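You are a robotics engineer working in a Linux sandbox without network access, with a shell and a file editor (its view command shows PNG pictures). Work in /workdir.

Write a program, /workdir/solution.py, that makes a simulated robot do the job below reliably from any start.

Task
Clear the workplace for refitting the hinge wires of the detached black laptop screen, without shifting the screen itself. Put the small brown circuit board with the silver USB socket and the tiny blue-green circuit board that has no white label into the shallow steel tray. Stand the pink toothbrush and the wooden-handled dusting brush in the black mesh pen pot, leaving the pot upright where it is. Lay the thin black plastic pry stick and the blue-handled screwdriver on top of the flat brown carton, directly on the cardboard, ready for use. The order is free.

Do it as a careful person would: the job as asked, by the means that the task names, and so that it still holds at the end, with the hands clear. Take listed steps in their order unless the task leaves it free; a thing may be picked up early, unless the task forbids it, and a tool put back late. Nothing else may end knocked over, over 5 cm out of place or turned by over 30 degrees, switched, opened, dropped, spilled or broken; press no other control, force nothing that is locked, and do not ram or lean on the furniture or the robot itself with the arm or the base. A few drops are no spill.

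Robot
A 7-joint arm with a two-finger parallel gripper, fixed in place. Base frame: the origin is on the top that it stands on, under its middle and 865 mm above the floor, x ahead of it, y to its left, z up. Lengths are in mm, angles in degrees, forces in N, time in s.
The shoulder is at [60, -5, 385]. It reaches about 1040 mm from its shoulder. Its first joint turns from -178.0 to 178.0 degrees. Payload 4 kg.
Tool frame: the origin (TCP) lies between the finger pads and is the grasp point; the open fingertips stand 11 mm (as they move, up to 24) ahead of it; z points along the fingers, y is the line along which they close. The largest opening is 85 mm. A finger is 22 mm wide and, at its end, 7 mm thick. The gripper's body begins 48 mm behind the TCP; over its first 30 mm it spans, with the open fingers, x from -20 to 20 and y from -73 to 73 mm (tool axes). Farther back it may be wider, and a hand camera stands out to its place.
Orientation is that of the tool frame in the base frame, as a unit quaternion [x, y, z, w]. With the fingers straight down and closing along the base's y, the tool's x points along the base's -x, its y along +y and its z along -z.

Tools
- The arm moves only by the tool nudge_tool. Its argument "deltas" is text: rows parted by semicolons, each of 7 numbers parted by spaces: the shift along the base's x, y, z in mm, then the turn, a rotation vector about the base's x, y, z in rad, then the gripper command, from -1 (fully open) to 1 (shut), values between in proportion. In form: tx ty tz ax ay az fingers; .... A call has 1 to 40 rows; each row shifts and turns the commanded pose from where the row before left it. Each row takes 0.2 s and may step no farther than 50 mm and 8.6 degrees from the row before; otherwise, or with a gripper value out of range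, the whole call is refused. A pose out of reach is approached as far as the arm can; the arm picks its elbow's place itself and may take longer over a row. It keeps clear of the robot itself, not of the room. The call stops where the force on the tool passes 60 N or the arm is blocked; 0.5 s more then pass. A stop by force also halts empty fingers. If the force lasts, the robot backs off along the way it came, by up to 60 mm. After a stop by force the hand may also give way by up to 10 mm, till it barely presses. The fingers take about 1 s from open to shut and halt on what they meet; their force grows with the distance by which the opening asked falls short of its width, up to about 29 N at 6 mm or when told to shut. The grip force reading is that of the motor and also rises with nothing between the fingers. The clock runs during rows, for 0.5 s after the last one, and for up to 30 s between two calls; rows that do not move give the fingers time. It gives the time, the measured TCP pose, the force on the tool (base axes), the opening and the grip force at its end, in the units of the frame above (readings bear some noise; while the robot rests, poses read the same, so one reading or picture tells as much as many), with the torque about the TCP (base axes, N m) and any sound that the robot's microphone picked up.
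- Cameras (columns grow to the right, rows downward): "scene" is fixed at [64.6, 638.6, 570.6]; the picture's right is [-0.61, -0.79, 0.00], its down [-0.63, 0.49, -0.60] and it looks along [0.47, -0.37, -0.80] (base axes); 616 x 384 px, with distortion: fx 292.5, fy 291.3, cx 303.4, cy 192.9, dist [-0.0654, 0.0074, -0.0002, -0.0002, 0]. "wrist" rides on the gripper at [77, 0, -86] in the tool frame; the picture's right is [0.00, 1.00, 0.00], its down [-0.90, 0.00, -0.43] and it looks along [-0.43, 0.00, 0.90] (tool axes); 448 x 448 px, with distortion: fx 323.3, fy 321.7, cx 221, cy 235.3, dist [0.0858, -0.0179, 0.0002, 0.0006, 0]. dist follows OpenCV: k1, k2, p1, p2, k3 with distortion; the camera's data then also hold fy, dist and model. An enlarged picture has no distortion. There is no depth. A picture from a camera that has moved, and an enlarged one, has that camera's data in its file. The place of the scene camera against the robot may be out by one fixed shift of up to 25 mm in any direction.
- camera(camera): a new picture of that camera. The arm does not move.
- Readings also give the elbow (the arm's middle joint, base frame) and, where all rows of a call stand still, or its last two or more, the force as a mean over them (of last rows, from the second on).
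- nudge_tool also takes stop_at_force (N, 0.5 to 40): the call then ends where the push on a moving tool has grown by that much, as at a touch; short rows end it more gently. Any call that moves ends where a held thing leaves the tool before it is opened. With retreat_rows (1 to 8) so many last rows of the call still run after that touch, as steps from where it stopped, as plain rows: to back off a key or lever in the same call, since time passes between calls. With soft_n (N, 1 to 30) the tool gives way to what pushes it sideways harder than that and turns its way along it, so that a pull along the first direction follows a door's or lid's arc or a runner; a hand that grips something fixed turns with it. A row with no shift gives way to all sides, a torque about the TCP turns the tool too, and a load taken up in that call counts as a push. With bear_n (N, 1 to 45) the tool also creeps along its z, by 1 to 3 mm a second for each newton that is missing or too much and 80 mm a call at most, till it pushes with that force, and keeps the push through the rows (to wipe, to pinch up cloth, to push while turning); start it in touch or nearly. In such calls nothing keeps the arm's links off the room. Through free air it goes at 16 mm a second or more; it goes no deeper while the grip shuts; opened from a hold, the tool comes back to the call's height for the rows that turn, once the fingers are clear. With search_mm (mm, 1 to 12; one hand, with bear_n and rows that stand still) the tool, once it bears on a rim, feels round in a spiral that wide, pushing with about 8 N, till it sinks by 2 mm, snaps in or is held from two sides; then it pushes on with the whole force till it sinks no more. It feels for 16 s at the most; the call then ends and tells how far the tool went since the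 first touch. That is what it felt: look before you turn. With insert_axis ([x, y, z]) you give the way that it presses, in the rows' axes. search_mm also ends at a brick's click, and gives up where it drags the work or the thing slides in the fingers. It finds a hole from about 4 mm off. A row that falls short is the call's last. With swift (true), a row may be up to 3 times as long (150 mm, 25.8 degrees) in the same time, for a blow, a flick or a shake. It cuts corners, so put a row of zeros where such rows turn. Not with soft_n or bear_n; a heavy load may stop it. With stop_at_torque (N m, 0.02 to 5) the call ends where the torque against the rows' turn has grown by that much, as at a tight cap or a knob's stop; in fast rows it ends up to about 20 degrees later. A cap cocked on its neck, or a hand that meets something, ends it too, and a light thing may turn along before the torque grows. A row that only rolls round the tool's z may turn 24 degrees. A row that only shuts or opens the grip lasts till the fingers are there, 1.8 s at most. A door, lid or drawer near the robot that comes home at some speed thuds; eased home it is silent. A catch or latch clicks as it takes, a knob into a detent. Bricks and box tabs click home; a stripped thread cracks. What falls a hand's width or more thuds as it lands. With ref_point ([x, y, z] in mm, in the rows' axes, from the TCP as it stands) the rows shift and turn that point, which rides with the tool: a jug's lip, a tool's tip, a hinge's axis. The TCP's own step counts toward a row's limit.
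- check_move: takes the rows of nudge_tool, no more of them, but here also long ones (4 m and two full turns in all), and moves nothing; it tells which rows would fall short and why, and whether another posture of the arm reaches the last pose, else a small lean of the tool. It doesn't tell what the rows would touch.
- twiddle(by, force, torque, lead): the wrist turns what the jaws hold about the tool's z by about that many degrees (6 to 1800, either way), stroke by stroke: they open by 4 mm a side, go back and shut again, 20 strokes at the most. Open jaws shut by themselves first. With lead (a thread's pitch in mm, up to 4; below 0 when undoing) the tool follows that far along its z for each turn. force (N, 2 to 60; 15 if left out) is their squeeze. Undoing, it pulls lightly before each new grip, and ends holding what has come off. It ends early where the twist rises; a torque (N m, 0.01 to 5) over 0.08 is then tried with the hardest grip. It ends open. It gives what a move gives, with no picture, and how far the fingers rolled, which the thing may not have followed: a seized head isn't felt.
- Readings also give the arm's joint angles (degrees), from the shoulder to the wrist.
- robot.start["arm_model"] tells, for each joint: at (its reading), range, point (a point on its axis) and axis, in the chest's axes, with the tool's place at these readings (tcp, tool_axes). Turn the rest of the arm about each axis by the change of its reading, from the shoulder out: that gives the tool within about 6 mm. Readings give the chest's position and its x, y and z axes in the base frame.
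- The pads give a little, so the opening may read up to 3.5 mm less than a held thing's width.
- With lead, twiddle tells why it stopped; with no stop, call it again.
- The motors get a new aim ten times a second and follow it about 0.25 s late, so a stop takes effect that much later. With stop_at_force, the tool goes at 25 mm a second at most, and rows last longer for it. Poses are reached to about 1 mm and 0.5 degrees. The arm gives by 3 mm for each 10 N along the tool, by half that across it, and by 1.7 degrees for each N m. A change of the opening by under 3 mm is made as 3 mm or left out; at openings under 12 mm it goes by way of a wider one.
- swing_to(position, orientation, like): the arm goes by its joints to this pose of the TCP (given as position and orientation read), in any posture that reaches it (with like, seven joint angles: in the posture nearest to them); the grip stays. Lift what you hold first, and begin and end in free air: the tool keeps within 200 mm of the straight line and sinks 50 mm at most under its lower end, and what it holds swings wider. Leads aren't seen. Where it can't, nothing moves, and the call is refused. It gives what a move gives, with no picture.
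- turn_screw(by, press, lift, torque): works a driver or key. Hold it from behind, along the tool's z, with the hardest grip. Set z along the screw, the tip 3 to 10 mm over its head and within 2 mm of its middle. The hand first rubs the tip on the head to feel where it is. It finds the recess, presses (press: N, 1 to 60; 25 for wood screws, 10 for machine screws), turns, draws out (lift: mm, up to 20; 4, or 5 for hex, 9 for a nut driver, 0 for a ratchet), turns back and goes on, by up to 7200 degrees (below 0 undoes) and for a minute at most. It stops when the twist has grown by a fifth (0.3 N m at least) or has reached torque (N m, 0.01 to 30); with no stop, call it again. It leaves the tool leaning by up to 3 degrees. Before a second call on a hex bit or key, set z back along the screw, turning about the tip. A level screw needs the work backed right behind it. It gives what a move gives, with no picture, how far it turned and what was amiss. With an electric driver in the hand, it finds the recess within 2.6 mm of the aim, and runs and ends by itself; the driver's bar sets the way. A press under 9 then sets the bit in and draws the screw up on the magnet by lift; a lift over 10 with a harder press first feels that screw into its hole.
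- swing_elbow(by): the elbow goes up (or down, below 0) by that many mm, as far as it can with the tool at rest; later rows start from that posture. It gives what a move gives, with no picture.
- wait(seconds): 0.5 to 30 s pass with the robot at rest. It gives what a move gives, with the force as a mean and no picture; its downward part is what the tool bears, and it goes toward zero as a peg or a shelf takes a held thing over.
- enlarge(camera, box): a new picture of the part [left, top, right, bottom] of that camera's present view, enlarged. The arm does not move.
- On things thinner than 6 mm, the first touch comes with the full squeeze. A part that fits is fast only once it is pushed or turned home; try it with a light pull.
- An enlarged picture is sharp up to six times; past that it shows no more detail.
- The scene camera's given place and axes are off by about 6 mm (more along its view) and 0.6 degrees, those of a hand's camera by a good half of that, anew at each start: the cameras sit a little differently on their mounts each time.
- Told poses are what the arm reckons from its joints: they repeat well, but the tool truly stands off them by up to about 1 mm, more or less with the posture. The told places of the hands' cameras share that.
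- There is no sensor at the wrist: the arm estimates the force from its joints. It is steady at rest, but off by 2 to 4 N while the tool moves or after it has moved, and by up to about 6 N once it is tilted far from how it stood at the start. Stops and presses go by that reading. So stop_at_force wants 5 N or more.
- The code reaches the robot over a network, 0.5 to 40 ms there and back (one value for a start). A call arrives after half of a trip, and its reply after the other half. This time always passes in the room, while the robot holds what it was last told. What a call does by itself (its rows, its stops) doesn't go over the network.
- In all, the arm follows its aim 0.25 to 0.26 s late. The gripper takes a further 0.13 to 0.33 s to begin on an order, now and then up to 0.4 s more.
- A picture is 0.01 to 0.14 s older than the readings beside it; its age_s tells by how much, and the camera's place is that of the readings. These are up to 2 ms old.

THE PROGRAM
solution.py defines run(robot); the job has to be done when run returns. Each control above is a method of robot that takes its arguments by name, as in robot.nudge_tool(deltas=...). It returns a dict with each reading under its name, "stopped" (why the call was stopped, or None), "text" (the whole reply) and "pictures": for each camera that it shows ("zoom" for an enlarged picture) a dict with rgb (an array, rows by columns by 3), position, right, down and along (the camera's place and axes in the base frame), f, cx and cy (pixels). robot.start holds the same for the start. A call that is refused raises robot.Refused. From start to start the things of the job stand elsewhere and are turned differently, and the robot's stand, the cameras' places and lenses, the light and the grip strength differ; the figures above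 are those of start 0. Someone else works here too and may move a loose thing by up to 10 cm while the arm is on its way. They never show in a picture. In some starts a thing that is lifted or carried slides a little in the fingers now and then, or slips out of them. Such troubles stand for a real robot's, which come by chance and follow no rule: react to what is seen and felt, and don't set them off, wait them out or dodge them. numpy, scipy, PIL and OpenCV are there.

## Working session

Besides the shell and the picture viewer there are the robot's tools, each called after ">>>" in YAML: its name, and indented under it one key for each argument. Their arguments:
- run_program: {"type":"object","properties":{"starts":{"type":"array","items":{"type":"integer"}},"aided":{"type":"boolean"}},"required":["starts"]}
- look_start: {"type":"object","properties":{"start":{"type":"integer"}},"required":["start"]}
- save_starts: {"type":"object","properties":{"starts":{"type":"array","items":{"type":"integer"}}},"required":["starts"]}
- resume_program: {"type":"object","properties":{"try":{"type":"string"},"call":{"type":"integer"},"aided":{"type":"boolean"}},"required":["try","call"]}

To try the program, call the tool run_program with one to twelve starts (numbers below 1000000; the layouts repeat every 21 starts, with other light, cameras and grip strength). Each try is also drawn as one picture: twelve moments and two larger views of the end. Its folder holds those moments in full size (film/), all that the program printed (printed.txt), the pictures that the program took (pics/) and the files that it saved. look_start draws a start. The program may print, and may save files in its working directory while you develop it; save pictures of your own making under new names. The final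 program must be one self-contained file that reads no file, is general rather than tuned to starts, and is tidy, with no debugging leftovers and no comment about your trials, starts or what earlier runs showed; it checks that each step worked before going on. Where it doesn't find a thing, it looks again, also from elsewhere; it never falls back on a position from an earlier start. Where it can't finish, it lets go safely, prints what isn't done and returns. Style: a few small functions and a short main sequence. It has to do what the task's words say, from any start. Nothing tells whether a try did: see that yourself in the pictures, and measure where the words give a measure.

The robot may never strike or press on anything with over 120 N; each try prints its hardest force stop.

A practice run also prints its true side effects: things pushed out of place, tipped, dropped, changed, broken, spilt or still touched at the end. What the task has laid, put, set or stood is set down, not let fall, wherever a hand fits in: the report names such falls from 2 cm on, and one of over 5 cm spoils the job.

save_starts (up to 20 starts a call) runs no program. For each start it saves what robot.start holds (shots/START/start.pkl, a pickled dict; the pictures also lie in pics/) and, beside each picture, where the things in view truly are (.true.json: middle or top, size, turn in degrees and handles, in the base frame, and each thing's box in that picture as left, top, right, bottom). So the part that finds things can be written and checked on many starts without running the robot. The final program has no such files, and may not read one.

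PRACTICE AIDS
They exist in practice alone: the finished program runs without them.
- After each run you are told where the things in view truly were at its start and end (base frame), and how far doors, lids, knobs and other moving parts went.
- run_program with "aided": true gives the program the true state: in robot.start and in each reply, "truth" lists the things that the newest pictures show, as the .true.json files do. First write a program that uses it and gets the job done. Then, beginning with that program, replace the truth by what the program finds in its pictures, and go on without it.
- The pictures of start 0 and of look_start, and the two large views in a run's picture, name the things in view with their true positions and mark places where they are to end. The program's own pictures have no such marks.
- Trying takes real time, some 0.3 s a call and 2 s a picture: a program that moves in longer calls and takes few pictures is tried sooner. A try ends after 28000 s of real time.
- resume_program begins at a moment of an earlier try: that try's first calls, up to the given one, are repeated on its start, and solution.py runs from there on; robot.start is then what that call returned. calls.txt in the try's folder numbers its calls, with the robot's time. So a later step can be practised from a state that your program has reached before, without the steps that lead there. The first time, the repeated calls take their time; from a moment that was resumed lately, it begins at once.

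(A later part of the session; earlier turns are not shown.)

```bash
cd /workdir; cat dev/common.py; cat dev/motion.py
```

```text
"""Clears the workplace round a detached laptop screen.

Lengths are in mm and angles in degrees, in the robot's base frame. A pose is
[x, y, z, heading, pitch, roll]: the heading is the side on which the hand's camera stands,
the pitch swings the fingers from straight down towards that side.
"""
from collections import Counter, defaultdict, namedtuple
from contextlib import suppress
from functools import partial
from itertools import combinations

import cv2
import numpy as np
from scipy.optimize import least_squares
from scipy.spatial.transform import Rotation

DESK, TRAY_FLOOR, TRAY_RIM, CARTON_TOP, SCREEN_TOP = -125.0, -121.0, -111.0, -70.0, -64.0
CARTON_HALF, SCREEN_HALF, TRAY_HALF = (216.5, 156.5), (104.0, 140.5), (46.0, 31.0)
POT_RADIUS, POT_HEIGHT, CAN_RADIUS, CAN_HEIGHT = 40.5, 98.0, 30.0, 245.0
SHOULDER, REACH, BODY_HALF = np.array([60.0, -5.0, 385.0]), 950, (95, 215, 385)
CAMERA, CAMERA_AXIS, CAMERA_TILT = np.array([77.0, 0.0, -86.0]), np.array([-0.43, 0.0, 0.9]), 25.5
SHUT_TIPS = np.array([9.3, 0.0, 23.1])  # the edge of the shut fingertips that the camera sees
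FLIP = Rotation.from_euler("x", 180, degrees=True)
BATCH = 4000  # places that are matched at a time

# Where a thing lies: its middle, its turn, the height of its underside, how far its head is raised,
# and the shape that was matched there, with its score.
Spot = namedtuple("Spot", "xy yaw z slope shape score", defaults=[0.0, None, 1.0])


class Trouble(Exception):
    """A step did not work."""


class Slipped(Trouble):
    """A thing has fallen out of the fingers."""


class Missing(Trouble):
    """A thing is nowhere to be seen."""


# ---------------------------------------------------------------- geometry

def wrap(angle):
    return (angle + 180) % 360 - 180


def unit(angle):
    return np.stack([np.cos(np.radians(angle)), np.sin(np.radians(angle))], -1)


def turned(xy, angle):
    xy = np.asarray(xy)
    return xy[..., :1] * unit(angle) + xy[..., 1:2] * unit(angle + 90)


def length(vectors):
    return np.linalg.norm(vectors, axis=-1)


def azimuth(point):
    return np.degrees(np.arctan2(point[..., 1] - SHOULDER[1], point[..., 0] - SHOULDER[0]))


def grid(*axes):
    return np.stack(np.meshgrid(*axes, indexing="ij"), -1).reshape(-1, len(axes))


def place(spot):
    return np.array([[*spot.xy, spot.z, spot.yaw, spot.slope]])


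def placed(points, places):
    """A thing's points at each of the places (x, y, z, yaw, slope)."""
    axes = Rotation.from_euler("ZY", places[:, 3:] * [1, -1], degrees=True).as_matrix()
    return places[:, None, :3] + points @ axes.transpose(0, 2, 1)


def box_distance(xy, spot, half):
    """How far the points lie outside a rectangle (below 0: inside)."""
    beyond = np.abs(turned(xy - spot.xy, -spot.yaw)) - half
    return length(np.maximum(beyond, 0)) + np.minimum(beyond.max(-1), 0)


def rotation(pose):
    return Rotation.from_euler("ZXY", pose[..., [3, 5, 4]] * [1, 1, -1], degrees=True) * FLIP


def pose_with(point, where, heading, pitch, roll=0):
    """The pose that brings a point of the tool to a place."""
    pose = np.array([0, 0, 0, heading, pitch, roll], float)
    pose[:3] = where - rotation(pose).apply(point)
    pose[3] = azimuth(pose) + wrap(heading - azimuth(pose))
    return pose


def raised(pose, by):
    return pose + [0, 0, by, 0, 0, 0]


def drawn_back(pose):
    return raised(pose, 20) - rotation(pose).apply([0, 0, 65]) @ np.eye(3, 6)


def path_through(poses, step):
    """Poses at most one step and 8 degrees apart, on straight lines through the given ones."""
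    path = [poses[0]]
    for a, b in zip(poses, poses[1:]):
        count = np.ceil(max(0.1, length((b - a)[:3]) / step, np.abs(b - a)[3:].sum() / 8))
        path += list(np.linspace(a, b, int(count) + 1)[1:])


def fingertip(opening):
    """How far the fingertips stand ahead of the TCP."""
    return float(np.interp(opening, [0, 20, 30, 42, 55, 70, 85], [24, 23.9, 23.3, 22, 19.9, 17, 12]))


# ---------------------------------------------------------------- how the things are gripped

# A grip: its point and turn on the thing, the opening before, the opening asked and the width then held.
Grip = namedtuple("Grip", "x y turn opening squeeze width cost pitch roll", defaults=[0, 0, 0])
# A thing: where it belongs, its size, the best pitch of the hand, the depth that the fingers get, its grips.
Thing = namedtuple("Thing", "goal size pitch bite grips")

THINGS = {
    "USB board": Thing("tray", (33, 28, 7), 12, 5, [Grip(-9.3, -5.5, t, 30, 0, 13.5) for t in (0, 90, 180, 270)]),
    "blue-green board": Thing("tray", (30, 14, 3), 12, 0.5, [
        *(Grip(0, 0, t, 40, 27, 29) for t in (90, 270)), *(Grip(0, 0, t, 24, 11, 12.9, 80) for t in (0, 180))]),
    "dusting brush": Thing("pot", (199, 51, 13), 0, 13, [Grip(48, 0, 0, 66, 0, 46.5)]),
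    "toothbrush": Thing("pot", (175, 20, 15), 0, 13, [Grip(36, 0, 0, 30, 0, 12.5)]),
    "pry stick": Thing("carton", (150, 6, 5), 6, 5, [
        Grip(x, 0, t, 20, 0, 6, abs(x) / 4) for x in (0, -18, 18, -36, 36) for t in (0, 180)]),
    "screwdriver": Thing("carton", (125, 11, 11), 6, 10, [
        Grip(x, 0, t, 25, 0, 10.5, abs(x + 18) / 4) for x in (-18, -32, -5) for t in (0, 180)]),
}
UPTURNED_GRIP = Grip(-4, 0, 180, 42, 0, 28)  # for a USB board that has fallen on its face


def grip_pose(thing, grip, spot, opening):
    """The pose in which the fingertips are level with the thing's underside, on either side of it."""
    side, facing = np.sign(grip.pitch), unit(grip.turn)
    ahead = min(11, thing.bite / 2 / max(np.tan(np.radians(abs(grip.pitch))), 1e-3))
    point = np.r_[[grip.x, grip.y] - side * ahead * facing, (opening / 2 + 7) * abs(np.sin(np.radians(grip.roll)))]
    return pose_with([-11 * side, 0, fingertip(opening)], placed(point[None], place(spot))[0, 0],
                     spot.yaw + grip.turn, grip.pitch + spot.slope * facing[0], grip.roll)


def spine(thing, grip):
    """Points along a held thing, from its foot to its head, in the tool's frame."""
    pose = grip_pose(thing, grip, Spot(np.zeros(2), 0, 0), grip.width)
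    points = grid(np.linspace(-0.5, 0.5, 7) * thing.size[0], [0], [thing.size[2] / 2])
    return rotation(pose).inv().apply(points - pose[:3])


def fingerprints(pose, opening, thickness=8):
    """Points under both fingers."""
    across = np.outer([-1, 1], opening / 2 + np.linspace(-1, thickness, 3)).ravel()
    return pose[:3] + rotation(pose).apply(grid(np.linspace(-11, 11, 5), across, [fingertip(opening)]))


# ---------------------------------------------------------------- the room

class Room:
    """Where things were last seen, and the heights and obstacles that follow from that."""

    def __init__(self):
        self.spots, self.last_held, self.pot_filled = {}, {}, False

    def outside(self, name, half, xy):
        return box_distance(xy, self.spots[name], half) if name in self.spots else np.full(xy.shape[:-1], np.inf)

    def height(self, xy):
        screen, carton = self.outside("screen", SCREEN_HALF, xy), self.outside("carton", CARTON_HALF, xy)
        tray = self.outside("tray", TRAY_HALF, xy)
        return np.select([screen < 0, carton < 0, tray < 0, tray < 4],
                         [SCREEN_TOP, CARTON_TOP, TRAY_FLOOR, TRAY_RIM], DESK)

    def seat(self, name, xy):
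        """The height at which a thing would lie at these points; NaN where it is not sought."""
        if name in ("carton", "screen", "can"):
            return np.full(len(xy), SCREEN_TOP if name == "screen" else CARTON_TOP)
        if name in ("pot", "tray"):
            return np.where(self.height(xy) < CARTON_TOP, DESK, np.nan)
        sought = (length(xy - SHOULDER[:2]) < REACH) & (length(xy - self.last_held.get(name, xy)) < 280)
        if name == "pry stick":  # the screen's black rim looks just like it
            sought &= self.outside("screen", SCREEN_HALF, xy) > 8
        return np.where(sought, self.height(xy), np.nan)

    def hides(self, view, spot):
        """Whether the carton's edge is in the way of a look at a thing on the desk."""
        crossing = view.ground_points(view.pixels(place(spot)[:, :3]), CARTON_TOP)[0, :2]
        return self.height(spot.xy) == DESK and self.outside("carton", CARTON_HALF, crossing) < 10

    def posts(self):
        """The tall obstacles, as (xy, radius, top)."""
        if "can" in self.spots:
            yield self.spots["can"].xy, CAN_RADIUS, CARTON_TOP + CAN_HEIGHT
        if "pot" in self.spots:
            xy = self.spots["pot"].xy
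            yield xy, POT_RADIUS + 2, DESK + POT_HEIGHT + 3
            if self.pot_filled:
                yield xy + 55 * unit(azimuth(xy)), 40, DESK + 185

    def clearance(self, points):
        xy, z = points[..., :2], points[..., 2]
        beside_carton = np.maximum(self.outside("carton", CARTON_HALF, xy) - 4, 0)
        gaps = [z - DESK + 8, np.hypot(beside_carton, np.maximum(z - CARTON_TOP, 0)) + 8]
        gaps += [np.hypot(np.maximum(length(xy - centre) - radius, 0), np.maximum(z - top, 0))
                 for centre, radius, top in self.posts()]
        return np.min(gaps, axis=0)


# ---------------------------------------------------------------- the arm

Load = namedtuple("Load", "name grip origin")


class Arm:
    """Moves the hand, keeps it clear of the room and notices when what it holds is lost."""

    def __init__(self, robot, room):
        self.robot, self.room, self.command, self.load = robot, room, -1.0, None
        self.read(robot.start, azimuth(np.array(robot.start["position"])) + robot.start["joint angles"][6])

    def read(self, reply, heading):
        yaw, roll, pitch = (Rotation.from_quat(reply["orientation"]) * FLIP).as_euler("ZXY", degrees=True)
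        self.pose = np.array([*reply["position"], heading + wrap(yaw - heading), -pitch, roll])
        self.width, self.joints, self.stopped = reply["gripper_width"], reply["joint angles"], reply.get("stopped")

    def send(self, path, **options):
        turns = rotation(path)
        rows = np.c_[np.diff(path[:, :3], axis=0), (turns[1:] * turns[:-1].inv()).as_rotvec()]
        deltas = ";".join(" ".join(f"{value:.4f}" for value in (*row, self.command)) for row in rows)
        self.read(self.robot.nudge_tool(deltas=deltas, **options), path[len(path) // 2, 3])
        if self.load:
            self.check_load(*self.load)

    def check_load(self, name, grip, origin):
        self.room.last_held[name] = self.pose[:2]
        if self.width < grip.width - min(5, (grip.width - grip.squeeze) / 2):
            self.load = None
            self.room.spots[name] = origin._replace(xy=self.pose[:2], z=self.room.height(self.pose[:2]), slope=0)
            raise Slipped(f"the {name} slipped out")

    def fingers(self, opening):
        command = float(np.clip(1 - opening / 42.7, -1, 1))
        if command != self.command:
            self.command = command
            self.send(np.array([self.pose, self.pose]))

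    def move(self, *poses, step=40):
        path = path_through([self.pose, *poses], step)
        for k in range(1, len(path), 40):
            self.send(path[k - 1:k + 40])
            if np.abs(self.pose - path[k:k + 40][-1]).max() > 12:
                raise Trouble(f"the arm fell short ({self.stopped})")

    def feel(self, *poses, step=3, force=5):
        """Moves slowly through the poses; tells whether a touch ended that."""
        self.send(path_through([self.pose, *poses], step), stop_at_force=force)
        return bool(self.stopped)

    def touch_down(self, pose):
        """Feels its way down to a little below a pose; an early touch is tested again, as the force reading wanders."""
        touched = self.feel(raised(pose, -9))
        return self.feel(raised(pose, -9), force=8) if self.pose[2] > pose[2] + 3 else touched

    def margins(self, poses, opening, loaded=False):
        """How far each pose is from an obstacle or from the limits of the arm."""
        balls = [(0, 0, z, 45) for z in range(-110, -340, -45)] + [(80, 0, -95, 28)]
        for side in (-1, 1):
            balls += [(0, side * (opening / 2 + 10), 0, 12), (0, side * max(42, opening / 2 + 8), -48, 25),
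                      (55, side * 28, -160, 28)]
        if loaded:
            thing = THINGS[self.load.name]
            balls += [(*point, thing.size[1] / 3) for point in spine(thing, self.load.grip)]
        balls, axes = np.array(balls), rotation(poses).as_matrix()
        gaps = self.room.clearance(poses[:, None, :3] + np.einsum("nij,kj->nki", axes, balls[:, :3])) - balls[:, 3]
        wrists = poses[:, :3] - 309.5 * axes[:, :, 2]
        stretch, from_body = length(wrists - SHOULDER), length(np.maximum(abs(wrists) - BODY_HALF, 0))
        return np.min([gaps.min(1), 740 - stretch, stretch - 270, from_body - 50,
                       170 - abs(poses[:, 3] - azimuth(poses))], axis=0)

    def choose(self, poses, costs, opening, wanted_margin=18):
        """The index of the cheapest pose that is free to be reached from above, and to be left."""
        poses = np.array(poses)
        margins = np.min([self.margins(each, opening) for each in (poses, raised(poses, 40), drawn_back(poses))], 0)
        if margins.max() < 6:
            raise Trouble("no pose is within reach and clear")
        costs = np.array(costs) + abs(poses[:, 3] - azimuth(poses)) / 15 + np.maximum(wanted_margin - margins, 0) ** 2
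        return int(np.argmin(np.where(margins < 6, np.inf, costs)))

    def spare(self, route):
        """The least room to spare on a route; near its ends, it may be as tight as they are."""
        margins = self.margins(path_through([self.pose, *route], 16), self.width, bool(self.load))
        growth = 3.0 * np.arange(len(margins))
        return (margins - np.minimum(np.minimum(margins[0] + growth, margins[-1] + growth[::-1]), 24)).min()

    def cross_to(self, goal):
        """Goes to a pose by the lowest route that is clear."""
        routes, outward = [], np.r_[100 * unit(azimuth((self.pose + goal) / 2)), 0, 0, 0, 0]
        for height in range(-15, 340, 45):
            a, b = (raised(pose, max(height - pose[2], 0)) for pose in (self.pose, goal))
            routes += [[a, b, goal], [a, (a + b) / 2 + outward, b, goal]]
        spare = np.array([self.spare(route) for route in routes])
        if spare.max() < -24:
            raise Trouble("no route is clear")
        self.move(*routes[np.argmax(spare >= min(spare.max(), 0) - 2)])

    def travel(self, goal):
        """Goes to a pose with the elbow up; the hand swings level or back only in the arm's plane."""
        if abs(self.joints[4]) > 100 and abs(self.joints[6]) > 100 and not self.load:
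            self.untwist()
        if abs(self.joints[2]) > 20:
            self.read(self.robot.swing_elbow(by=200), self.pose[3])
        for pose in (self.pose, goal):
            if pose[4] > 50:
                self.cross_to(np.r_[pose[:3], azimuth(pose), 35, 0])
        self.cross_to(goal)

    def withdraw(self):
        """Goes straight up, as far as the arm reaches, until the hand is above everything."""
        self.send(path_through([self.pose, raised(self.pose, max(300 - self.pose[2], 0))], 40))

    def untwist(self):
        """Rises and swings into the posture in which the wrist has most room to turn."""
        self.withdraw()
        if self.pose[2] > 280:
            heading = float(azimuth(self.pose))
            goal = np.r_[SHOULDER[:2] + 520 * unit(heading), 350, heading, 25, 0]
            self.read(self.robot.swing_to(position=goal[:3].tolist(), orientation=rotation(goal).as_quat().tolist(),
                                          like=[heading, 25, 0, 100, 0, 30, 0]), heading)

    def let_go(self, opening):
        """Opens the fingers and draws them back."""
        self.load = None
        self.fingers(opening)
        self.move(drawn_back(self.pose), step=18)


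# ---------------------------------------------------------------- the eye

class Eye:
    """Finds things with the hand's camera and enters them in the room."""

    SWEEPS = [(690, 490, 530), (520, 720, 450), (620, 440, 490)]  # two distances from the shoulder, and a height

    def __init__(self, arm, room):
        self.arm, self.room, self.sweeps = arm, room, 0
        self.disturbed, self.letdowns = set(), defaultdict(list)
        self.grey, self.error, self.overview, self.view = None, np.zeros(6), [], None

    def snap(self):
        rows, columns = self.arm.robot.start["pictures"]["wrist"]["rgb"].shape[:2]
        reply = self.arm.robot.enlarge(camera="wrist", box=[0, 0, columns, rows])
        return View(reply["pictures"]["zoom"], self.arm.pose, self.arm.width)

    def survey(self):
        """Takes a zigzag row of pictures from high up, each time from elsewhere."""
        *radii, height = self.SWEEPS[self.sweeps % len(self.SWEEPS)]
        self.sweeps, views, headings = self.sweeps + 1, [], np.linspace(-33, 81, 11)
        self.arm.fingers(85)
        for k, heading in enumerate(headings if azimuth(self.arm.pose) < headings.mean() else headings[::-1]):
            where = [*(SHOULDER[:2] + radii[k % 2] * unit(heading)), height]
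            self.arm.travel(pose_with(CAMERA, where, heading, CAMERA_TILT))
            views.append(self.snap())
        if self.grey is None:
            self.grey = np.median([log_colour(view.rgb[:280]) for view in views], axis=(0, 1, 2))
        self.overview = [view.develop(self.grey, self.error) for view in views]

    def look(self, spot, distance, turn=0, tilt=0):
        """Looks at a spot from above, or turned and tilted from there, as nearly as the room allows."""
        self.arm.fingers(85)
        options = grid([0, 60, 130, 220], [0, -40, 40], np.arange(-20, 25, 5))
        poses = [pose_with(CAMERA + (distance + farther) * CAMERA_AXIS, [*spot.xy, spot.z],
                           azimuth(spot.xy) + heading, CAMERA_TILT + pitch) for farther, heading, pitch in options]
        costs = abs(options - [0, turn, tilt]) @ [0.25, 0.2, 1]
        self.arm.travel(poses[self.arm.choose(poses, costs, 85, wanted_margin=32)])
        return self.snap().develop(self.grey, self.error)

    def calibrate(self, spots):
        """Measures the camera's error, with light cardboard behind the fingertips."""
        for spot in spots:
            opened = self.look(spot._replace(xy=spot.xy + 45 * unit(azimuth(spot.xy))), 480)
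            self.arm.fingers(0)
            shut = self.snap()
            tip_pixel = fingertip_pixel(opened, shut)
            if tip_pixel is not None:
                self.error = camera_error([*self.overview, opened], shut, tip_pixel)
                self.overview = [view.develop(self.grey, self.error) for view in self.overview]
                return
        raise Trouble("the camera could not be calibrated")

    def search(self, views, name, centre=SHOULDER[:2], radius=REACH):
        shapes = [SHAPES[name], *([UPTURNED_USB_BOARD] if name == "USB board" and name in self.disturbed else [])]
        spots = [detect(views, shape, partial(self.room.seat, name), centre, radius) for shape in shapes]
        return sorted(sum(spots, []), key=partial(self.trust, name), reverse=True)

    def make_out(self, name, *region):
        """Finds a large thing in the survey, or failing that in another."""
        for attempt in range(len(self.SWEEPS)):
            if attempt or not self.overview:
                self.survey()
            spots = self.search(self.overview, name, *region)
            if spots and spots[0].score > SHAPES[name].sure:
                self.room.spots[name] = spots[0]
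                return spots[0]
        raise Missing(f"the {name} was not found")

    def leads(self, name):
        """Places worth a close look: where the thing last was, then what one survey or another suggests."""
        last = self.room.spots.get(name)
        if last:
            yield last
        for fresh in (last, True):
            if fresh:
                self.survey()
            tried = []
            for spot in self.search(self.overview, name):
                if len(tried) < 4 and spot.score > 0.42 and all(length(spot.xy - xy) > 60 for xy in tried):
                    tried.append(spot.xy)
                    yield spot

    def inspect(self, name, lead):
        """The best match in a close look at a lead; a likely one far to the side gets a look of its own."""
        for _ in range(2):
            self.view = self.look(lead, SHAPES[name].distance)
            spots = [*self.search([self.view], name, lead.xy, 130), track(self.view, lead)]
            spots.sort(key=partial(self.trust, name), reverse=True)
            if length(spots[0].xy - lead.xy) < 70 or self.trust(name, spots[0]) < -0.1:
                break
            lead = spots[0]
        return self.gauge(spots) if name in self.disturbed and spots[0].score > 0.4 else spots[0]

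    def gauge(self, spots):
        """A thing that has fallen may lie on or lean against another; two more looks from the sides tell."""
        flat = spots[0]
        views = [self.view, *(self.look(flat, flat.shape.distance, turn, -20) for turn in (-40, 40))]
        propped = triangulate(views, spots[:3])
        if propped.score < max(refine(views, flat.shape, place(flat))[0].score + 0.03, flat.shape.sure - 0.03):
            return flat
        return track(self.view, propped)

    def failures(self, name, spot):
        """How often the thing could not be taken at this spot."""
        return sum(length(spot.xy - xy) < 15 for xy in self.letdowns[name])

    def trust(self, name, spot):
        """Above 0, a match is certain. That takes less for a board in the tray, and more where grips have failed."""
        in_tray = name in THINGS and THINGS[name].goal == "tray" and self.room.height(spot.xy) == TRAY_FLOOR
        return spot.score - spot.shape.sure + 0.08 * in_tray - 0.04 * max(self.failures(name, spot) - 1, 0)

    def find(self, name):
        """Looks closely wherever the thing may be, until it is certain; else a fair match near its last place does."""
        fair, trust, last = [], partial(self.trust, name), self.room.spots.get(name)
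        for lead in self.leads(name):
            with suppress(Trouble):
                spot = self.inspect(name, lead)
                if trust(spot) > 0:
                    break
                if spot.score > spot.shape.sure - 0.15 and (not last or length(spot.xy - last.xy) < 160):
                    fair.append(spot)
        else:
            if not fair:
                raise Missing(f"the {name} was not found")
            spot = self.inspect(name, max(fair, key=trust))
        self.room.spots[name] = spot
        return spot

    def still_there(self, name):
        """Checks, from where the hand is, that a thing has stayed put, and refines its spot."""
        self.view = self.snap().develop(self.grey, self.error)
        old = self.room.spots[name]
        new = track(self.view, old)
        stayed = new.score > 0.45 and length(new.xy - old.xy) < 10 and abs(new.yaw - old.yaw) < 10
        if not stayed and name in THINGS and self.room.hides(self.view, old):
            return True
        if new.score > old.shape.sure - 0.2:
            self.room.spots[name] = new
        return stayed
```

```bash
cd /workdir; cat dev/task.py
```

```text
# ---------------------------------------------------------------- where to grip and where to lay

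def clutter(view, spot, points):
    """How surely each of the points falls on something other than the bare ground round a spot."""
    around = np.c_[spot.xy + grid(np.arange(-50, 51, 5), np.arange(-50, 51, 5)), np.full(21 * 21, spot.z)]
    bare = np.nanmedian(view.sample("any", around[None])[0], axis=0)
    return np.nan_to_num(ramp(length(view.sample("any", points) - bare), 0.6, 1.2), nan=0.3)


def way_out(room, view, name, spot):
    """The shift that takes a thing on the desk over bare ground into the open; None if it is as free as can be."""
    size = np.array(THINGS[name].size[:2])
    around = placed(grid(*(np.arange(-half, half, 3) for half in size / 2 + 18), [0]), place(spot))[0]
    shifts = np.r_[np.zeros((1, 3)), np.c_[45 * unit(np.arange(0, 360, 15)), np.zeros(24)]]
    crowded = []
    for share in (0.3, 0.65, 1):
        points = around + share * shifts[:, None]
        others = clutter(view, spot, points) * (box_distance(points[..., :2], spot, size / 2) > 3)
        crowded.append((others + 2 * (room.height(points[..., :2]) > DESK)).mean(1))
    best = np.argmin(np.mean(crowded, 0) + crowded[-1])
    return shifts[best] if crowded[-1][best] < crowded[-1][0] - 0.01 else None


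def bare_cardboard(views, carton):
    """Spots on the carton with room for a tool, best first."""
    places = grid(np.arange(-200, 201, 12), np.arange(-132, 133, 12), [CARTON_TOP], np.arange(0, 180, 30), [0])
    places[:, :2], places[:, 3] = carton.xy + turned(places[:, :2], carton.yaw), places[:, 3] + carton.yaw
    near, far = (support(views, Cue("card", grid(np.linspace(-x, x, 30), np.linspace(-y, y, 9), [0])), places, 0)
                 for x, y in ((84, 20), (96, 38)))
    scores = 0.85 * near + 0.15 * far
    return [Spot(places[k, :2], places[k, 3], CARTON_TOP, score=scores[k]) for k in np.argsort(-scores)[:120]]


def crowding(room, name, spot, pose, opening):
    """How closely a board laid here, or the fingers, would come to the tray's wall or to another thing."""
    outline = spot.xy + turned(grid([-0.5, 0, 0.5], [-0.5, 0, 0.5]) * THINGS[name].size[:2], spot.yaw)
    points = np.r_[outline, fingerprints(pose, opening)[:, :2]]
    gaps = [room.outside(other, np.divide(THINGS[other].size[:2], 2), points) for other in THINGS if other != name]
    return max(7 - np.min([-room.outside("tray", TRAY_HALF, points), *gaps]), 0) ** 2


# ---------------------------------------------------------------- the steps

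class Worker:
    """Does and checks the steps of the job."""

    def __init__(self, robot):
        self.room = Room()
        self.arm = Arm(robot, self.room)
        self.eye = Eye(self.arm, self.room)
        self.failed_grips, self.pot_tries, self.homes = defaultdict(list), Counter(), {}
        self.troubles = (Trouble, robot.Refused)

    def explore(self):
        """Calibrates the camera and finds what things lie on and what the hand has to avoid."""
        self.arm.withdraw()
        carton = self.eye.make_out("carton")
        self.eye.calibrate(bare_cardboard(self.eye.overview, carton)[::30])
        self.eye.make_out("screen", self.eye.make_out("carton").xy, 250)
        for name in ("can", "pot"):
            with suppress(Trouble):
                self.eye.find(name)

    def find_pot(self):
        """The pot; once things stand in it, it is known by its place and its rim."""
        if "pot" in self.room.spots:
            self.eye.look(self.room.spots["pot"], SHAPES["pot"].distance)
            if self.eye.still_there("pot"):
                return self.room.spots["pot"]
        return self.eye.find("pot")

    def plan_grip(self, name, spot):
        """The grip whose fingers find bare ground, as upright as may be and unlike those that failed."""
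        thing, failed = THINGS[name], self.failed_grips[name]
        thin = thing.bite < 2  # such a board is only caught by a corner of the fingers
        if spot.shape is UPTURNED_USB_BOARD:  # the hand starts leaning back, so that it can turn the board over
            thing = thing._replace(pitch=-40, grips=[UPTURNED_GRIP])
        grips = [grip._replace(opening=opening, pitch=pitch, roll=roll) for grip in thing.grips
                 for opening in (grip.opening, (grip.opening + grip.width + 2) / 2)
                 for pitch in range(-24, 43, 6) if abs(pitch) > 8 or not thin
                 for roll in ([0] if thin else [0, -8, 8, -16, 16])]
        poses = [grip_pose(thing, grip, spot, grip.opening) for grip in grips]
        tips, backs = (np.array([fingerprints(pose, grip.opening, thickness) for pose, grip in zip(poses, grips)])
                       for thickness in (8, 11))
        blocked = (self.room.height(tips[..., :2]) > tips[..., 2] + 1 + thing.bite / 2).any(1)
        costs = [grip.cost + abs(grip.pitch - thing.pitch) + 5 * abs(grip.roll) - 2 * (grip.opening - grip.width)
                 + sum(20 * (old[:3] == grip[:3]) + 16 * (old.opening == grip.opening) for old in failed)
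                 for grip in grips]
        costs += 100 * np.sqrt(clutter(self.eye.view, spot, backs).mean(1)) + 1000 * blocked
        k = self.arm.choose(poses, costs, max(grip.opening for grip in grips))
        if blocked[k]:
            raise Trouble(f"there is no room for the fingers beside the {name}")
        return grips[k]

    def drag(self, name, spot, shift):
        """Shifts a thing along the desk, with the shut fingertips resting on it."""
        arm, thickness, walls = self.arm, THINGS[name].size[2], self.room.spots["carton"].yaw + np.arange(0, 360, 90)
        gap, lean = self.room.outside("carton", CARTON_HALF, spot.xy), min(1.5 * thickness, 10)
        away = walls[np.argmax(self.room.outside("carton", CARTON_HALF, spot.xy + 30 * unit(walls)))]
        point = np.r_[spot.xy + max(23 - 0.8 * lean - gap, 0) * unit(away), spot.z + thickness]
        options = [(away, -lean), (away + 180, lean)] if gap < 60 else grid([spot.yaw, spot.yaw + 180], [0, -12, 12])
        poses = [pose_with([0, 0, fingertip(0)], point, heading, pitch) for heading, pitch in options]
        pose = poses[arm.choose([raised(pose, 70) for pose in poses], [abs(pitch) for _, pitch in options], 0)]
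        arm.fingers(0)
        arm.travel(raised(pose, 70))
        if arm.touch_down(pose) and arm.pose[2] < pose[2] + 6:
            arm.send(path_through([arm.pose, arm.pose + np.r_[shift, 0, 0, 0]], 3), bear_n=6)
        arm.move(raised(arm.pose, 70), step=15)

    def locate(self, name):
        """Finds a thing; where it could not be taken because it is hemmed in, it is first drawn into the open."""
        spot = self.eye.find(name)
        if self.eye.failures(name, spot) and self.room.height(spot.xy) == DESK and abs(spot.slope) < 12:
            shift = way_out(self.room, self.eye.view, name, spot)
            if shift is not None:
                with suppress(Trouble):
                    self.drag(name, spot, shift)
                spot = self.eye.find(name)
        return spot

    def close_in(self, name):
        """Brings the open fingers to just above a thing, checking on the way that it stays put."""
        for _ in range(4):
            grip = self.plan_grip(name, self.locate(name))
            self.arm.fingers(grip.opening)

            def pose():
                return grip_pose(THINGS[name], grip, self.room.spots[name], grip.opening)

            self.arm.travel(raised(pose(), 35))
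            if self.eye.still_there(name):
                self.arm.move(raised(pose(), 15))
                if self.eye.still_there(name):
                    self.arm.move(raised(pose(), 13))
                    return grip, pose()
            self.arm.let_go(grip.opening)
        raise Trouble(f"the {name} did not stay where it was seen")

    def pick(self, name):
        arm, (grip, pose) = self.arm, self.close_in(name)
        self.failed_grips[name].append(grip)  # until it has held
        if not arm.touch_down(pose):  # this part of the thing is off the ground
            arm.move(raised(pose, -3))
        if arm.pose[2] > pose[2] + 3 + THINGS[name].bite / 2:
            raise Trouble(f"something is under the fingers beside the {name}")
        if not grip.squeeze:
            arm.move(raised(arm.pose, 0.7 + fingertip(grip.width) - fingertip(grip.opening)))
        arm.fingers(grip.squeeze)
        if abs(arm.width - grip.width) > (0.7 if grip.squeeze else 3):
            arm.let_go(grip.opening)
            raise Trouble(f"the fingers missed the {name}")
        arm.load = Load(name, grip, self.room.spots[name])
        self.homes.setdefault(name, self.room.spots[name])
        arm.move(raised(pose, 15), step=5)
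        arm.move(raised(pose, 40), step=15)
        self.failed_grips[name].pop()

    def lay(self, spots, cost, slack=20):
        """Sets the held thing down at the cheapest spot; it is released only where it has touched."""
        arm, (name, grip, origin) = self.arm, self.arm.load
        opening = grip.width + 9
        options = [(spot, tilt) for spot in spots for tilt in (0, 6, -6, 12, -12)]
        poses = [grip_pose(THINGS[name], grip._replace(pitch=grip.pitch + tilt), spot, opening)
                 for spot, tilt in options]
        costs = [cost(spot, pose, opening) + 6 * abs(tilt) for (spot, tilt), pose in zip(options, poses)]
        k = arm.choose(poses, costs, opening)
        arm.travel(raised(poses[k], 20))
        if not arm.touch_down(poses[k]) or arm.pose[2] > poses[k][2] + slack:
            raise Trouble(f"the {name} did not come to rest where it should")
        arm.move(raised(arm.pose, 0.7))
        self.room.spots[name] = options[k][0]._replace(shape=origin.shape)
        arm.let_go(opening)

    def put_in_tray(self, name):
        """Lays a board in a free half of the tray; an upturned one is set on edge, so that it tips onto its back."""
        tray = self.eye.find("tray")
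        self.pick(name)
        attitudes = [(0, 0), (16, -88)] if self.arm.load.origin.shape is UPTURNED_USB_BOARD else [(0, 0)]
        spots = [Spot(tray.xy + turned(xy, tray.yaw), tray.yaw + turn, TRAY_FLOOR + z, slope) for z, slope in attitudes
                 for xy in grid([-22, -18, 18, 22], [-3, 0, 3]) for turn in range(0, 360, 30)]
        self.lay(spots, lambda spot, pose, opening: crowding(self.room, name, spot, pose, opening)
                 - length(spot.xy - tray.xy) / 2 - 4 * abs(spot.slope), slack=7)

    def lay_on_carton(self, name):
        carton = self.room.spots["carton"]
        spots = bare_cardboard([self.eye.look(carton, SHAPES["carton"].distance)], carton)
        self.pick(name)
        origin = self.arm.load.origin
        self.lay(spots + [spot._replace(yaw=spot.yaw + 180) for spot in spots],
                 lambda spot, pose, opening: 2000 * (1 - spot.score) + length(spot.xy - origin.xy) / 20)

    def stand_in_pot(self, name):
        """Lowers a brush handle first, leaning away from the robot; the toothbrush goes beside the other."""
        arm, pot = self.arm, self.find_pot()
        self.pick(name)
        grip, heading = arm.load.grip, azimuth(pot.xy)
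        foot, side = spine(THINGS[name], grip)[0], (-1) ** self.pot_tries[name]
        self.pot_tries[name] += 1
        way = ([(-10, 0, 120, 10), (-12, 6, 70, 10), (-10, 21, 50, 10), (-10, 21, 17, 12), (-10, 21, 2, 12)]
               if name == "toothbrush" else [(-10, 0, 120, 10), (-10, 0, 75, 10), (-16, 0, 17, 22), (-16, 0, 2, 22)])
        above, *inside, bottom = [
            pose_with(foot, [*(pot.xy + turned([x, side * y], heading)), DESK + z], heading, grip.pitch + 90 - lean)
            for x, y, z, lean in way]
        arm.travel(above)
        if not arm.feel(*inside, step=5, force=8):
            arm.touch_down(raised(bottom, 9))
        if arm.pose[2] > bottom[2] + 20:
            arm.move(above, step=12)
            raise Trouble(f"the {name} did not reach the bottom of the pot")
        self.room.pot_filled = True
        arm.let_go(grip.opening)
        arm.move(raised(arm.pose, 60))

    def is_done(self, name):
        """Looks whether a thing is where it belongs."""
        goal = THINGS[name].goal
        with suppress(*self.troubles):
            if goal == "pot":
                pot = self.find_pot()
                channel, share = ("pink", 0.025) if name == "toothbrush" else ("wood", 0.09)
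                mouth = np.vstack([rings(channel, radius, POT_HEIGHT).points for radius in range(8, 37, 4)])
                return support([self.eye.view], Cue(channel, mouth), place(pot), 0)[0] > share
            if goal == "tray":
                self.eye.find("tray")
            spot = self.eye.find(name)
            ends = spot.xy + np.outer([-0.3, 0.3], THINGS[name].size[0] * unit(spot.yaw))
            level = TRAY_FLOOR if goal == "tray" else CARTON_TOP
            return (self.room.height(ends) == level).all() and spot.shape is SHAPES[name]
        return False

    def free_hand(self):
        """Leaves the hand empty and clear; what it still holds goes back where it first lay."""
        with suppress(*self.troubles):
            if self.arm.load:
                return self.lay([self.homes[self.arm.load.name]], lambda *_: 0)
        with suppress(*self.troubles):
            if self.arm.load:
                self.arm.feel(raised(self.arm.pose, DESK - self.arm.pose[2]), step=(self.arm.pose[2] - DESK) / 39)
            self.arm.let_go(self.arm.width + 12)

    def see_to(self, name):
        """Brings a thing to where it belongs; one that fell there is taken up again and set down."""
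        goal = THINGS[name].goal
        step = {"tray": self.put_in_tray, "pot": self.stand_in_pot, "carton": self.lay_on_carton}[goal]
        for attempt in range(4):
            try:
                step(name)
                settled = True
            except Missing as trouble:
                return print(trouble)
            except self.troubles as trouble:
                print(f"{name}: {trouble}")
                if name in self.room.spots and not self.arm.load and not isinstance(trouble, Slipped):
                    self.eye.letdowns[name].append(self.room.spots[name].xy)
                self.free_hand()
                settled = goal == "pot" or attempt >= 2
            if settled and self.is_done(name):
                return
            self.eye.disturbed.add(name)


def run(robot):
    worker, left = Worker(robot), list(THINGS)
    try:
        worker.explore()
        for _ in range(2):
            for name in left:
                worker.see_to(name)
            left = [name for name in reversed(THINGS) if not worker.is_done(name)][::-1]
            if not left:
                break
    except worker.troubles as trouble:
        print(trouble)
        worker.free_hand()
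    with suppress(*worker.troubles):
        worker.arm.withdraw()
    print("Not done: " + ", ".join(f"the {name} is not in its place" for name in left) if left else "All done.")
```

```bash
cd /workdir; cat dev/vision.py
```

```text
# ---------------------------------------------------------------- pictures

def ramp(value, zero, one):
    return np.clip((value - zero) / (one - zero), 0, 1)


def log_colour(rgb):
    return np.log(cv2.GaussianBlur(rgb.astype(np.float32), (0, 0), 0.7) + 10)


def colour_maps(rgb, grey, pixel):
    """Maps of the colours that tell the things apart, balanced against the room's grey."""
    red, green, blue = np.moveaxis(log_colour(rgb) - grey, -1, 0)
    light, cool = (red + green + blue) / 3, blue - green
    warm = red - green - 0.45 * cool  # unchanged by the share of violet lamp light
    teal = (ramp(warm, -0.03, -0.16) * ramp(cool, -0.38, -0.25) * ramp(warm - 0.8 * cool, -0.85, -0.6)
            * ramp(light, -0.85, -0.6))
    speck = 1 + 2 * int(3.5 / pixel)  # the small parts on a board take its colour
    return {
        "any": np.dstack([light / 0.35, warm / 0.2]),
        "light": light / 0.25,
        "shade": -light / 0.2,
        "dark": -light / 0.35,
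        "streak": ramp(cv2.morphologyEx(light, cv2.MORPH_BLACKHAT, np.ones((21, 21))), 0.05, 0.25),
        "steel": ramp(light, 0, 0.4) * ramp(abs(warm), 0.25, 0.12),
        "black": ramp(light, -0.05, -0.45) * ramp(abs(warm), 0.3, 0.15),
        "plain": ramp(abs(warm), 0.25, 0.1),
        "card": ramp(warm, 0.12, 0.2) * ramp(warm, 0.48, 0.38) * ramp(cool, 0, -0.1) * ramp(light, -0.25, 0.05),
        "wood": ramp(warm, 0.08, 0.18) * ramp(warm, 0.7, 0.55) * ramp(cool, 0.1, -0.05),
        "brown": ramp(warm, 0.08, 0.25) * ramp(warm, 1.05, 0.85) * ramp(light, 0.55, 0.2),
        "orange": ramp(warm, 0.3, 0.42) * ramp(cool, -0.05, -0.2),
        "pink": ramp(warm, 0.4, 0.65) * ramp(cool, 0.1, 0.3),
        "teal": cv2.erode(cv2.dilate(teal, np.ones((speck + 2,) * 2)), np.ones((speck,) * 2)),
        "blue": ramp(warm, -0.15, -0.45) * ramp(cool, -0.05, 0.1),
        "green": ramp(cool, -0.45, -0.65) * ramp(warm, 0.7, 0.5),
    }


class View:
    """A picture of the hand's camera; what the fingers hide reads as NaN."""

    def __init__(self, picture, pose, opening):
        self.rgb, self.pose, self.opening, self.maps = picture["rgb"], pose, opening, None
        self.told = np.array(picture["position"]), np.array([picture["right"], picture["down"], picture["along"]])
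        self.f, self.centre = picture["f"], np.array([picture["cx"], picture["cy"]])
        self.position, self.axes = self.told

    def correct(self, error):
        """Allows for the camera's error on its mount: a shift and a turn, in its own axes."""
        position, axes = self.told
        self.position = position + error[:3] @ axes
        self.axes = Rotation.from_rotvec(error[3:], degrees=True).as_matrix().T @ axes

    def pixels(self, points):
        local = (points - self.position) @ self.axes.T
        return self.centre + self.f * local[..., :2] / np.maximum(local[..., 2:], 1)

    def pixel_size(self, z):
        return (self.position[2] - z) / self.f

    def ground_points(self, pixels, z):
        rays = np.c_[(pixels - self.centre) / self.f, np.ones(len(pixels))] @ self.axes
        return self.position + rays * (z - self.position[2]) / rays[:, 2:]

    def tool_pixels(self, points):
        return self.pixels(self.pose[:3] + rotation(self.pose).apply(points))

    def develop(self, grey, error):
        self.correct(error)
        hidden = np.zeros(self.rgb.shape[:2], np.uint8)
        inner, tip = self.opening / 2 - 1, fingertip(self.opening) + 1
        pad = np.r_[grid([-12, 12], [inner, inner + 9], [tip, tip - 40]), grid([-9, 9], [inner + 18], [tip - 2])]
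        links = np.r_[grid([-14, 14], [inner, inner + 24], [tip - 30]), grid([-20, 20], [0.7 * inner, 80], [-55])]
        for part in (pad, links):
            for side in (1, -1):
                hull = cv2.convexHull(self.tool_pixels(part * [1, side, 1]).round().astype(np.int32))
                cv2.fillConvexPoly(hidden, hull, 1)
        self.maps = colour_maps(self.rgb, grey, self.pixel_size(DESK))
        for image in self.maps.values():
            image[hidden > 0] = np.nan
        return self

    def sample(self, channel, points):
        """The channel's values at an (n, m, 3) array of points."""
        pixels = self.pixels(points).astype(np.float32)
        return np.concatenate([cv2.remap(self.maps[channel], pixels[k:k + BATCH], None, cv2.INTER_LINEAR,
                                         borderValue=(np.nan,) * 4) for k in range(0, len(pixels), BATCH)])


def fingertip_pixel(opened, shut):
    """Where the shut fingertips appear, told from the same view with open fingers; None if that is unclear."""
    change = log_colour(opened.rgb) - log_colour(shut.rgb)
    change = np.minimum(np.abs(change - np.median(change[:200], axis=(0, 1))).sum(-1), 0.8)
    left, top = shut.tool_pixels(SHUT_TIPS).round().astype(int) - 60
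    pattern = np.zeros((21, 49), np.float32)
    pattern[10, 9:40], pattern[11:, 9:40] = 0.5, 1
    fit = cv2.matchTemplate(change[top:top + 120, left:left + 120], pattern, cv2.TM_CCOEFF_NORMED)
    _, score, _, corner = cv2.minMaxLoc(fit)
    return np.add(corner, [left + 24, top + 10]) if score > 0.8 else None


def shared_features(views):
    """For each two views with features in common: the views, each with its pixels of those."""
    sift, found = cv2.SIFT_create(contrastThreshold=0.015), []
    for view in views:
        visible = np.isfinite(view.maps["light"]).astype(np.uint8)
        points, marks = sift.detectAndCompute(cv2.cvtColor(view.rgb, cv2.COLOR_RGB2GRAY), visible)
        if len(points) > 1:
            found.append((view, cv2.KeyPoint_convert(points), marks))
    for (a, a_pixels, a_marks), (b, b_pixels, b_marks) in combinations(found, 2):
        matches = cv2.BFMatcher().knnMatch(a_marks, b_marks, 2)
        pairs = np.array([(one.queryIdx, one.trainIdx) for one, two in matches if one.distance < 0.7 * two.distance])
        if len(pairs) > 15:
            yield a, a_pixels[pairs[:, 0]], b, b_pixels[pairs[:, 1]]


def camera_error(views, shut, tip_pixel):
    """The error on the mount that puts the fingertips right and makes the rays to shared features meet."""
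    features = list(shared_features(views))

    def misfit(error):
        for view in (*views, shut):
            view.correct(error)
        parts = [2 * (shut.tool_pixels(SHUT_TIPS) - tip_pixel), error[:3] / 2.5, error[3:] / 0.5]
        for a, a_pixels, b, b_pixels in features:
            options = [a.ground_points(a_pixels, z) - b.ground_points(b_pixels, z) for z in (DESK, CARTON_TOP)]
            gaps = np.where(length(options[0])[:, None] < length(options[1])[:, None], *options)
            parts.append((gaps / np.hypot(2, length(gaps))[:, None]).ravel())  # wrong pairs weigh little
        return np.concatenate(parts)

    return least_squares(misfit, np.zeros(6)).x


# ---------------------------------------------------------------- what the things look like

Cue = namedtuple("Cue", "channel points normals reach", defaults=[None, 0])
Shape = namedtuple("Shape", "radius symmetry step distance sure cues")


def patch(channel, x0, x1, half, height, y=0):
    """This rectangle of the thing has the channel's colour."""
    return Cue(channel, grid(np.linspace(x0, x1, 5), y + np.linspace(-half, half, 3), [height]))


def edges(channel, height, *corners):
    """Across each line (x0, y0, x1, y1) the channel falls from its left to its right."""
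    points, normals = [], []
    for x0, y0, x1, y1 in corners:
        span = np.hypot(x1 - x0, y1 - y0)
        count = int(np.clip(span / 4, 4, 14))
        points += [(x0 + (x1 - x0) * s, y0 + (y1 - y0) * s, height) for s in (np.arange(count) + 0.5) / count]
        normals += [((y1 - y0) / span, (x0 - x1) / span, 0)] * count
    return Cue(channel, np.array(points), np.array(normals))


def sides(channel, x0, x1, half, height, y=0):
    return edges(channel, height, (x0, y - half, x1, y - half), (x1, y + half, x0, y + half))


def ends(channel, x0, x1, half, height, y=0):
    return edges(channel, height, (x1, y - half, x1, y + half), (x0, y + half, x0, y - half))


def rectangle(channel, x0, x1, half, height, y=0):
    return sides(channel, x0, x1, half, height, y), ends(channel, x0, x1, half, height, y)


def outline(x, y):
    return (-x, -y, x, -y), (x, -y, x, y), (x, y, -x, y), (-x, y, -x, -y)


def rings(channel, radius, *heights):
    """These circles round the thing's axis have the channel's colour."""
    return Cue(channel, np.array([(*radius * unit(angle), z) for z in heights for angle in range(0, 360, 12)]))


def arc(channel, radius, height):
    """The channel falls outwards across this circle."""
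    return Cue(channel, rings(channel, radius, height).points, rings(channel, 1, 0).points)


def broad(cue, reach):
    """The same cue, but comparing points farther from the edge."""
    return cue._replace(reach=reach)


SHAPES = {
    "carton": Shape(250, 180, 14, 480, 0.27, (
        Cue("card", grid(np.linspace(-205, 205, 14), np.linspace(-145, 145, 10), [0])),
        *(edges("card", 0, line) for line in outline(*CARTON_HALF)))),
    "screen": Shape(150, 180, 6, 480, 0.65, (
        patch("black", -55, 55, 100, 0), *rectangle("shade", -74, 74, 130, 0))),
    "can": Shape(30, 0, 5, 500, 0.65, (
        Cue("green", grid([-18, 18], [-18, 18], np.linspace(20, 100, 3))),
        Cue("green", grid([-18, 18], [-18, 18], np.linspace(140, 240, 3))), broad(arc("green", 28.5, 243), 3))),
    "pot": Shape(40, 0, 3, 380, 0.7, (
        rings("shade", 28, 2), rings("shade", 32, 30, 70), rings("streak", 39, 2, POT_HEIGHT), rings("plain", 36, 50),
        arc("shade", POT_RADIUS, POT_HEIGHT), broad(arc("shade", 42, 96), 5))),
    "tray": Shape(55, 180, 3, 260, 0.68, (
        patch("steel", -38, 38, 24, 4), *rectangle("light", -46, 46, 31, 5), *rectangle("any", -50, 50, 35, 13))),
    "USB board": Shape(18, 360, 2.5, 200, 0.78, (
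        patch("brown", 1, 14, 11, 1), patch("brown", -11, 0, 3.5, 1, 8), patch("plain", -14, -4.5, 4.5, 7, -5.5),
        *rectangle("any", -13.5, 16.5, 14, 1), *rectangle("any", -16.3, -2.3, 6.8, 7, -5.5))),
    "blue-green board": Shape(16, 180, 2.5, 200, 0.86, (
        patch("teal", -8, 8, 2.5, 1), *(broad(cue, 3.5) for cue in rectangle("teal", -14, 14, 5.5, 1)),
        *rectangle("any", -15, 15, 6.8, 1))),
    "dusting brush": Shape(80, 360, 4, 280, 0.75, (
        patch("orange", -83, -71, 5, 11), patch("wood", -60, 30, 5, 12), patch("plain", 42, 72, 18, 13),
        patch("black", 81, 97, 18, 9), sides("any", 38, 77, 22.7, 10), *rectangle("shade", 77, 102, 25, 10),
        sides("any", -85, -10, 10.5, 7))),
    "toothbrush": Shape(70, 360, 3, 280, 0.65, (
        patch("pink", -40, -7, 3, 10), patch("pink", 26, 56, 1, 9), patch("orange", -70, -48, 4, 12),
        sides("pink", -40, 22, 6.3, 6), sides("pink", 32, 58, 3.5, 7), ends("any", -87, 87, 4, 6),
        ends("pink", -43, 61, 2.5, 10))),
    "pry stick": Shape(70, 360, 2.5, 280, 0.78, (
        Cue("streak", grid(np.linspace(-60, 60, 12), [0], [4])), patch("plain", -60, 60, 1, 4),
        edges("dark", 3, (-70, -3, 48, -3)), edges("dark", 3, (48, 3, -70, 3)), sides("dark", -74, -58, 3, 1),
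        edges("dark", 2, (52, -2.8, 68, -1), (68, 1, 52, 2.8)), edges("dark", 1, (-75, 2, -75, -2)),
        *(broad(edges("streak", 2, (x, -np.sign(x), x, np.sign(x))), 12) for x in (-73, 73)))),
    "screwdriver": Shape(50, 360, 3, 280, 0.7, (
        patch("blue", -45, 6, 3, 9), *rectangle("blue", -50, 11.5, 5.5, 8), sides("shade", -61, -51, 5.5, 6),
        sides("any", 22, 56, 1.5, 6))),
}
UPTURNED_USB_BOARD = SHAPES["USB board"]._replace(sure=0.88, cues=(
    patch("brown", -9, 12, 10, 4), patch("brown", -11, -4, 4, 6, 5.5), patch("plain", -15.2, -14.2, 4.5, 5, 5.5),
    *rectangle("any", -13, 16, 14, 4), ends("any", -16.3, -13, 5.5, 5, 5.5)))


# ---------------------------------------------------------------- matching

def support(views, cue, places, reach, gain=1.5):
    """How well the views bear a cue out at each place, up to 1; hidden points count little."""
    if len(places) > BATCH:
        return np.hstack([support(views, cue, half, reach, gain) for half in np.array_split(places, 2)])
    if cue.normals is None:
        points = placed(cue.points, places)
        values = np.clip(np.hstack([view.sample(cue.channel, points) for view in views]), -1, 1)
    else:
        inner, outer = (placed(cue.points + side * max(reach, cue.reach) * cue.normals, places) for side in (-1, 1))
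        drop = np.hstack([view.sample(cue.channel, inner) - view.sample(cue.channel, outer) for view in views])
        values = np.tanh(gain * (length(drop) if drop.ndim == 3 else drop))
    doubt = 0.25 * np.isnan(values).sum(1) / len(views)
    return (np.nansum(values, 1) + 0.4 * doubt) / (np.isfinite(values).sum(1) + doubt)


def rate(views, shape, places, reach, gain=1.5):
    values = np.array([support(views, cue, places, reach, gain) for cue in shape.cues])
    return 0.7 * values.mean(0) + 0.3 * values.min(0)


def guesses(views, shape, ground, centre, radius, step):
    """Some distinct rough places, sought wherever the colour of the first cue shows."""
    middle = shape.cues[0].points.mean(0)
    span = np.arange(-radius - abs(middle[0]), radius + abs(middle[0]), step)
    xy = centre + grid(span, span)
    levels = [ground(xy + middle[0] * unit(angle)) for angle in range(0, 360, 90)]  # that part may overhang
    seeds = np.r_[np.c_[xy, np.min(levels, 0)], np.c_[xy, np.max(levels, 0)][np.ptp(levels, 0) > 0]]
    colours = np.hstack([view.sample(shape.cues[0].channel, seeds[:, None] + [0, 0, middle[2]]) for view in views])
    seen = np.isfinite(colours).sum(1)
    colour = np.nansum(np.clip(colours, -1, 1), 1) / np.maximum(seen, 1)
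    colour[seen < min(2, len(views))] = 0
    yaws = np.arange(0, shape.symmetry or 1, np.degrees(1.5 * step / shape.radius))
    seeds = seeds[np.argsort(-colour)[:min(360000 // len(yaws), (colour > 0.3).sum())]]
    places = np.vstack([np.pad(seeds, [(0, 0), (0, 2)]) + [*-turned(middle[:2], yaw), 0, yaw, 0] for yaw in yaws])
    places = places[length(places[:, :2] - centre) < radius]
    if not len(places):
        return places
    places[:, 2], total = ground(places[:, :2]), np.zeros(len(places))
    for cue in shape.cues:
        total += support(views, cue, places, step)
        keep = total >= np.quantile(total, 0.7 if len(total) > 5000 else 0) - 0.05
        places, total = places[keep], total[keep]
    places, kept = places[np.argsort(-total)], []
    while len(places) and len(kept) < 20:
        kept.append(places[0])
        apart = length(places[:, :2] - places[0, :2]) > max(2.5 * step, shape.radius / 4)
        places = places[apart | (abs(wrap(places[:, 3] - places[0, 3])) > 30)]
    return np.array(kept)


def refine(views, shape, places, loose=False):
    """Climbs from each place to where the shape's edges are sharpest; gives spots, best first."""
    pixel, free = views[0].pixel_size(places[0, 2]), [True, True, loose, shape.symmetry, loose and shape.radius > 30]
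    moves = grid(*([0, -1, 1] if each else [0] for each in free)) * [1, 1, 1, 80 / shape.radius, 80 / shape.radius]
    for step in shape.step * np.repeat([1, 0.5, 0.25, 0.1], 3):
        tries = places[:, None] + step * moves
        tries[..., :2] = places[:, None, :2] + turned(step * moves[:, :2], places[:, None, 3])
        scores = rate(views, shape, tries.reshape(-1, 5), max(step, 1.2 * pixel), 0.5).reshape(len(places), -1)
        places = tries[np.arange(len(places)), scores.argmax(1)]
    scores = rate(views, shape, places, max(2 * pixel, shape.step / 2))
    return [Spot(places[k, :2], *places[k, [3, 2, 4]], shape, scores[k]) for k in np.argsort(-scores)]


def detect(views, shape, ground, centre, radius):
    """The likeliest spots of a shape near a point, best first. ground(xy) gives the height that it lies at."""
    places = guesses(views, shape, ground, centre, radius, max(shape.step, 2 * views[0].pixel_size(DESK)))
    return refine(views, shape, places) if len(places) else []


def track(view, spot):
    """The best match close to where a thing was just seen."""
    points = placed(grid(np.linspace(-0.4, 0.4, 5) * spot.shape.radius, [-6, 0, 6], [0]), place(spot))[0]
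    return refine([view], spot.shape, np.c_[points, np.tile([spot.yaw, spot.slope], (len(points), 1))])[0]


def triangulate(views, spots):
    """The best match at any height and slope that keeps both ends on the first view's lines of sight."""
    shape, levels, options = spots[0].shape, np.arange(DESK - 20, DESK + 130, 6), []
    heights = grid(levels, levels) if shape.radius > 30 else np.c_[levels, levels]
    heights = heights[(np.ptp(heights, 1) < 1.5 * shape.radius) & (heights.min(1) < spots[0].z + 25)]
    for spot in spots:
        ends = views[0].pixels(placed(grid([-shape.radius, shape.radius], [0], [0]), place(spot))[0])
        a, b = (views[0].ground_points(ends[k:k + 1], heights[:, k:k + 1]) for k in (0, 1))
        for way in (b - a, a - b):
            angles = np.degrees([np.arctan2(way[:, 1], way[:, 0]), np.arcsin(way[:, 2] / length(way))]).T
            options += [np.c_[(a + b) / 2 + shift * way, angles] for shift in np.linspace(-0.2, 0.2, 7)]
    places = np.vstack(options)
    return refine(views, shape, places[np.argsort(-rate(views, shape, places, 1.5 * shape.step))[:12]], loose=True)[0]
```

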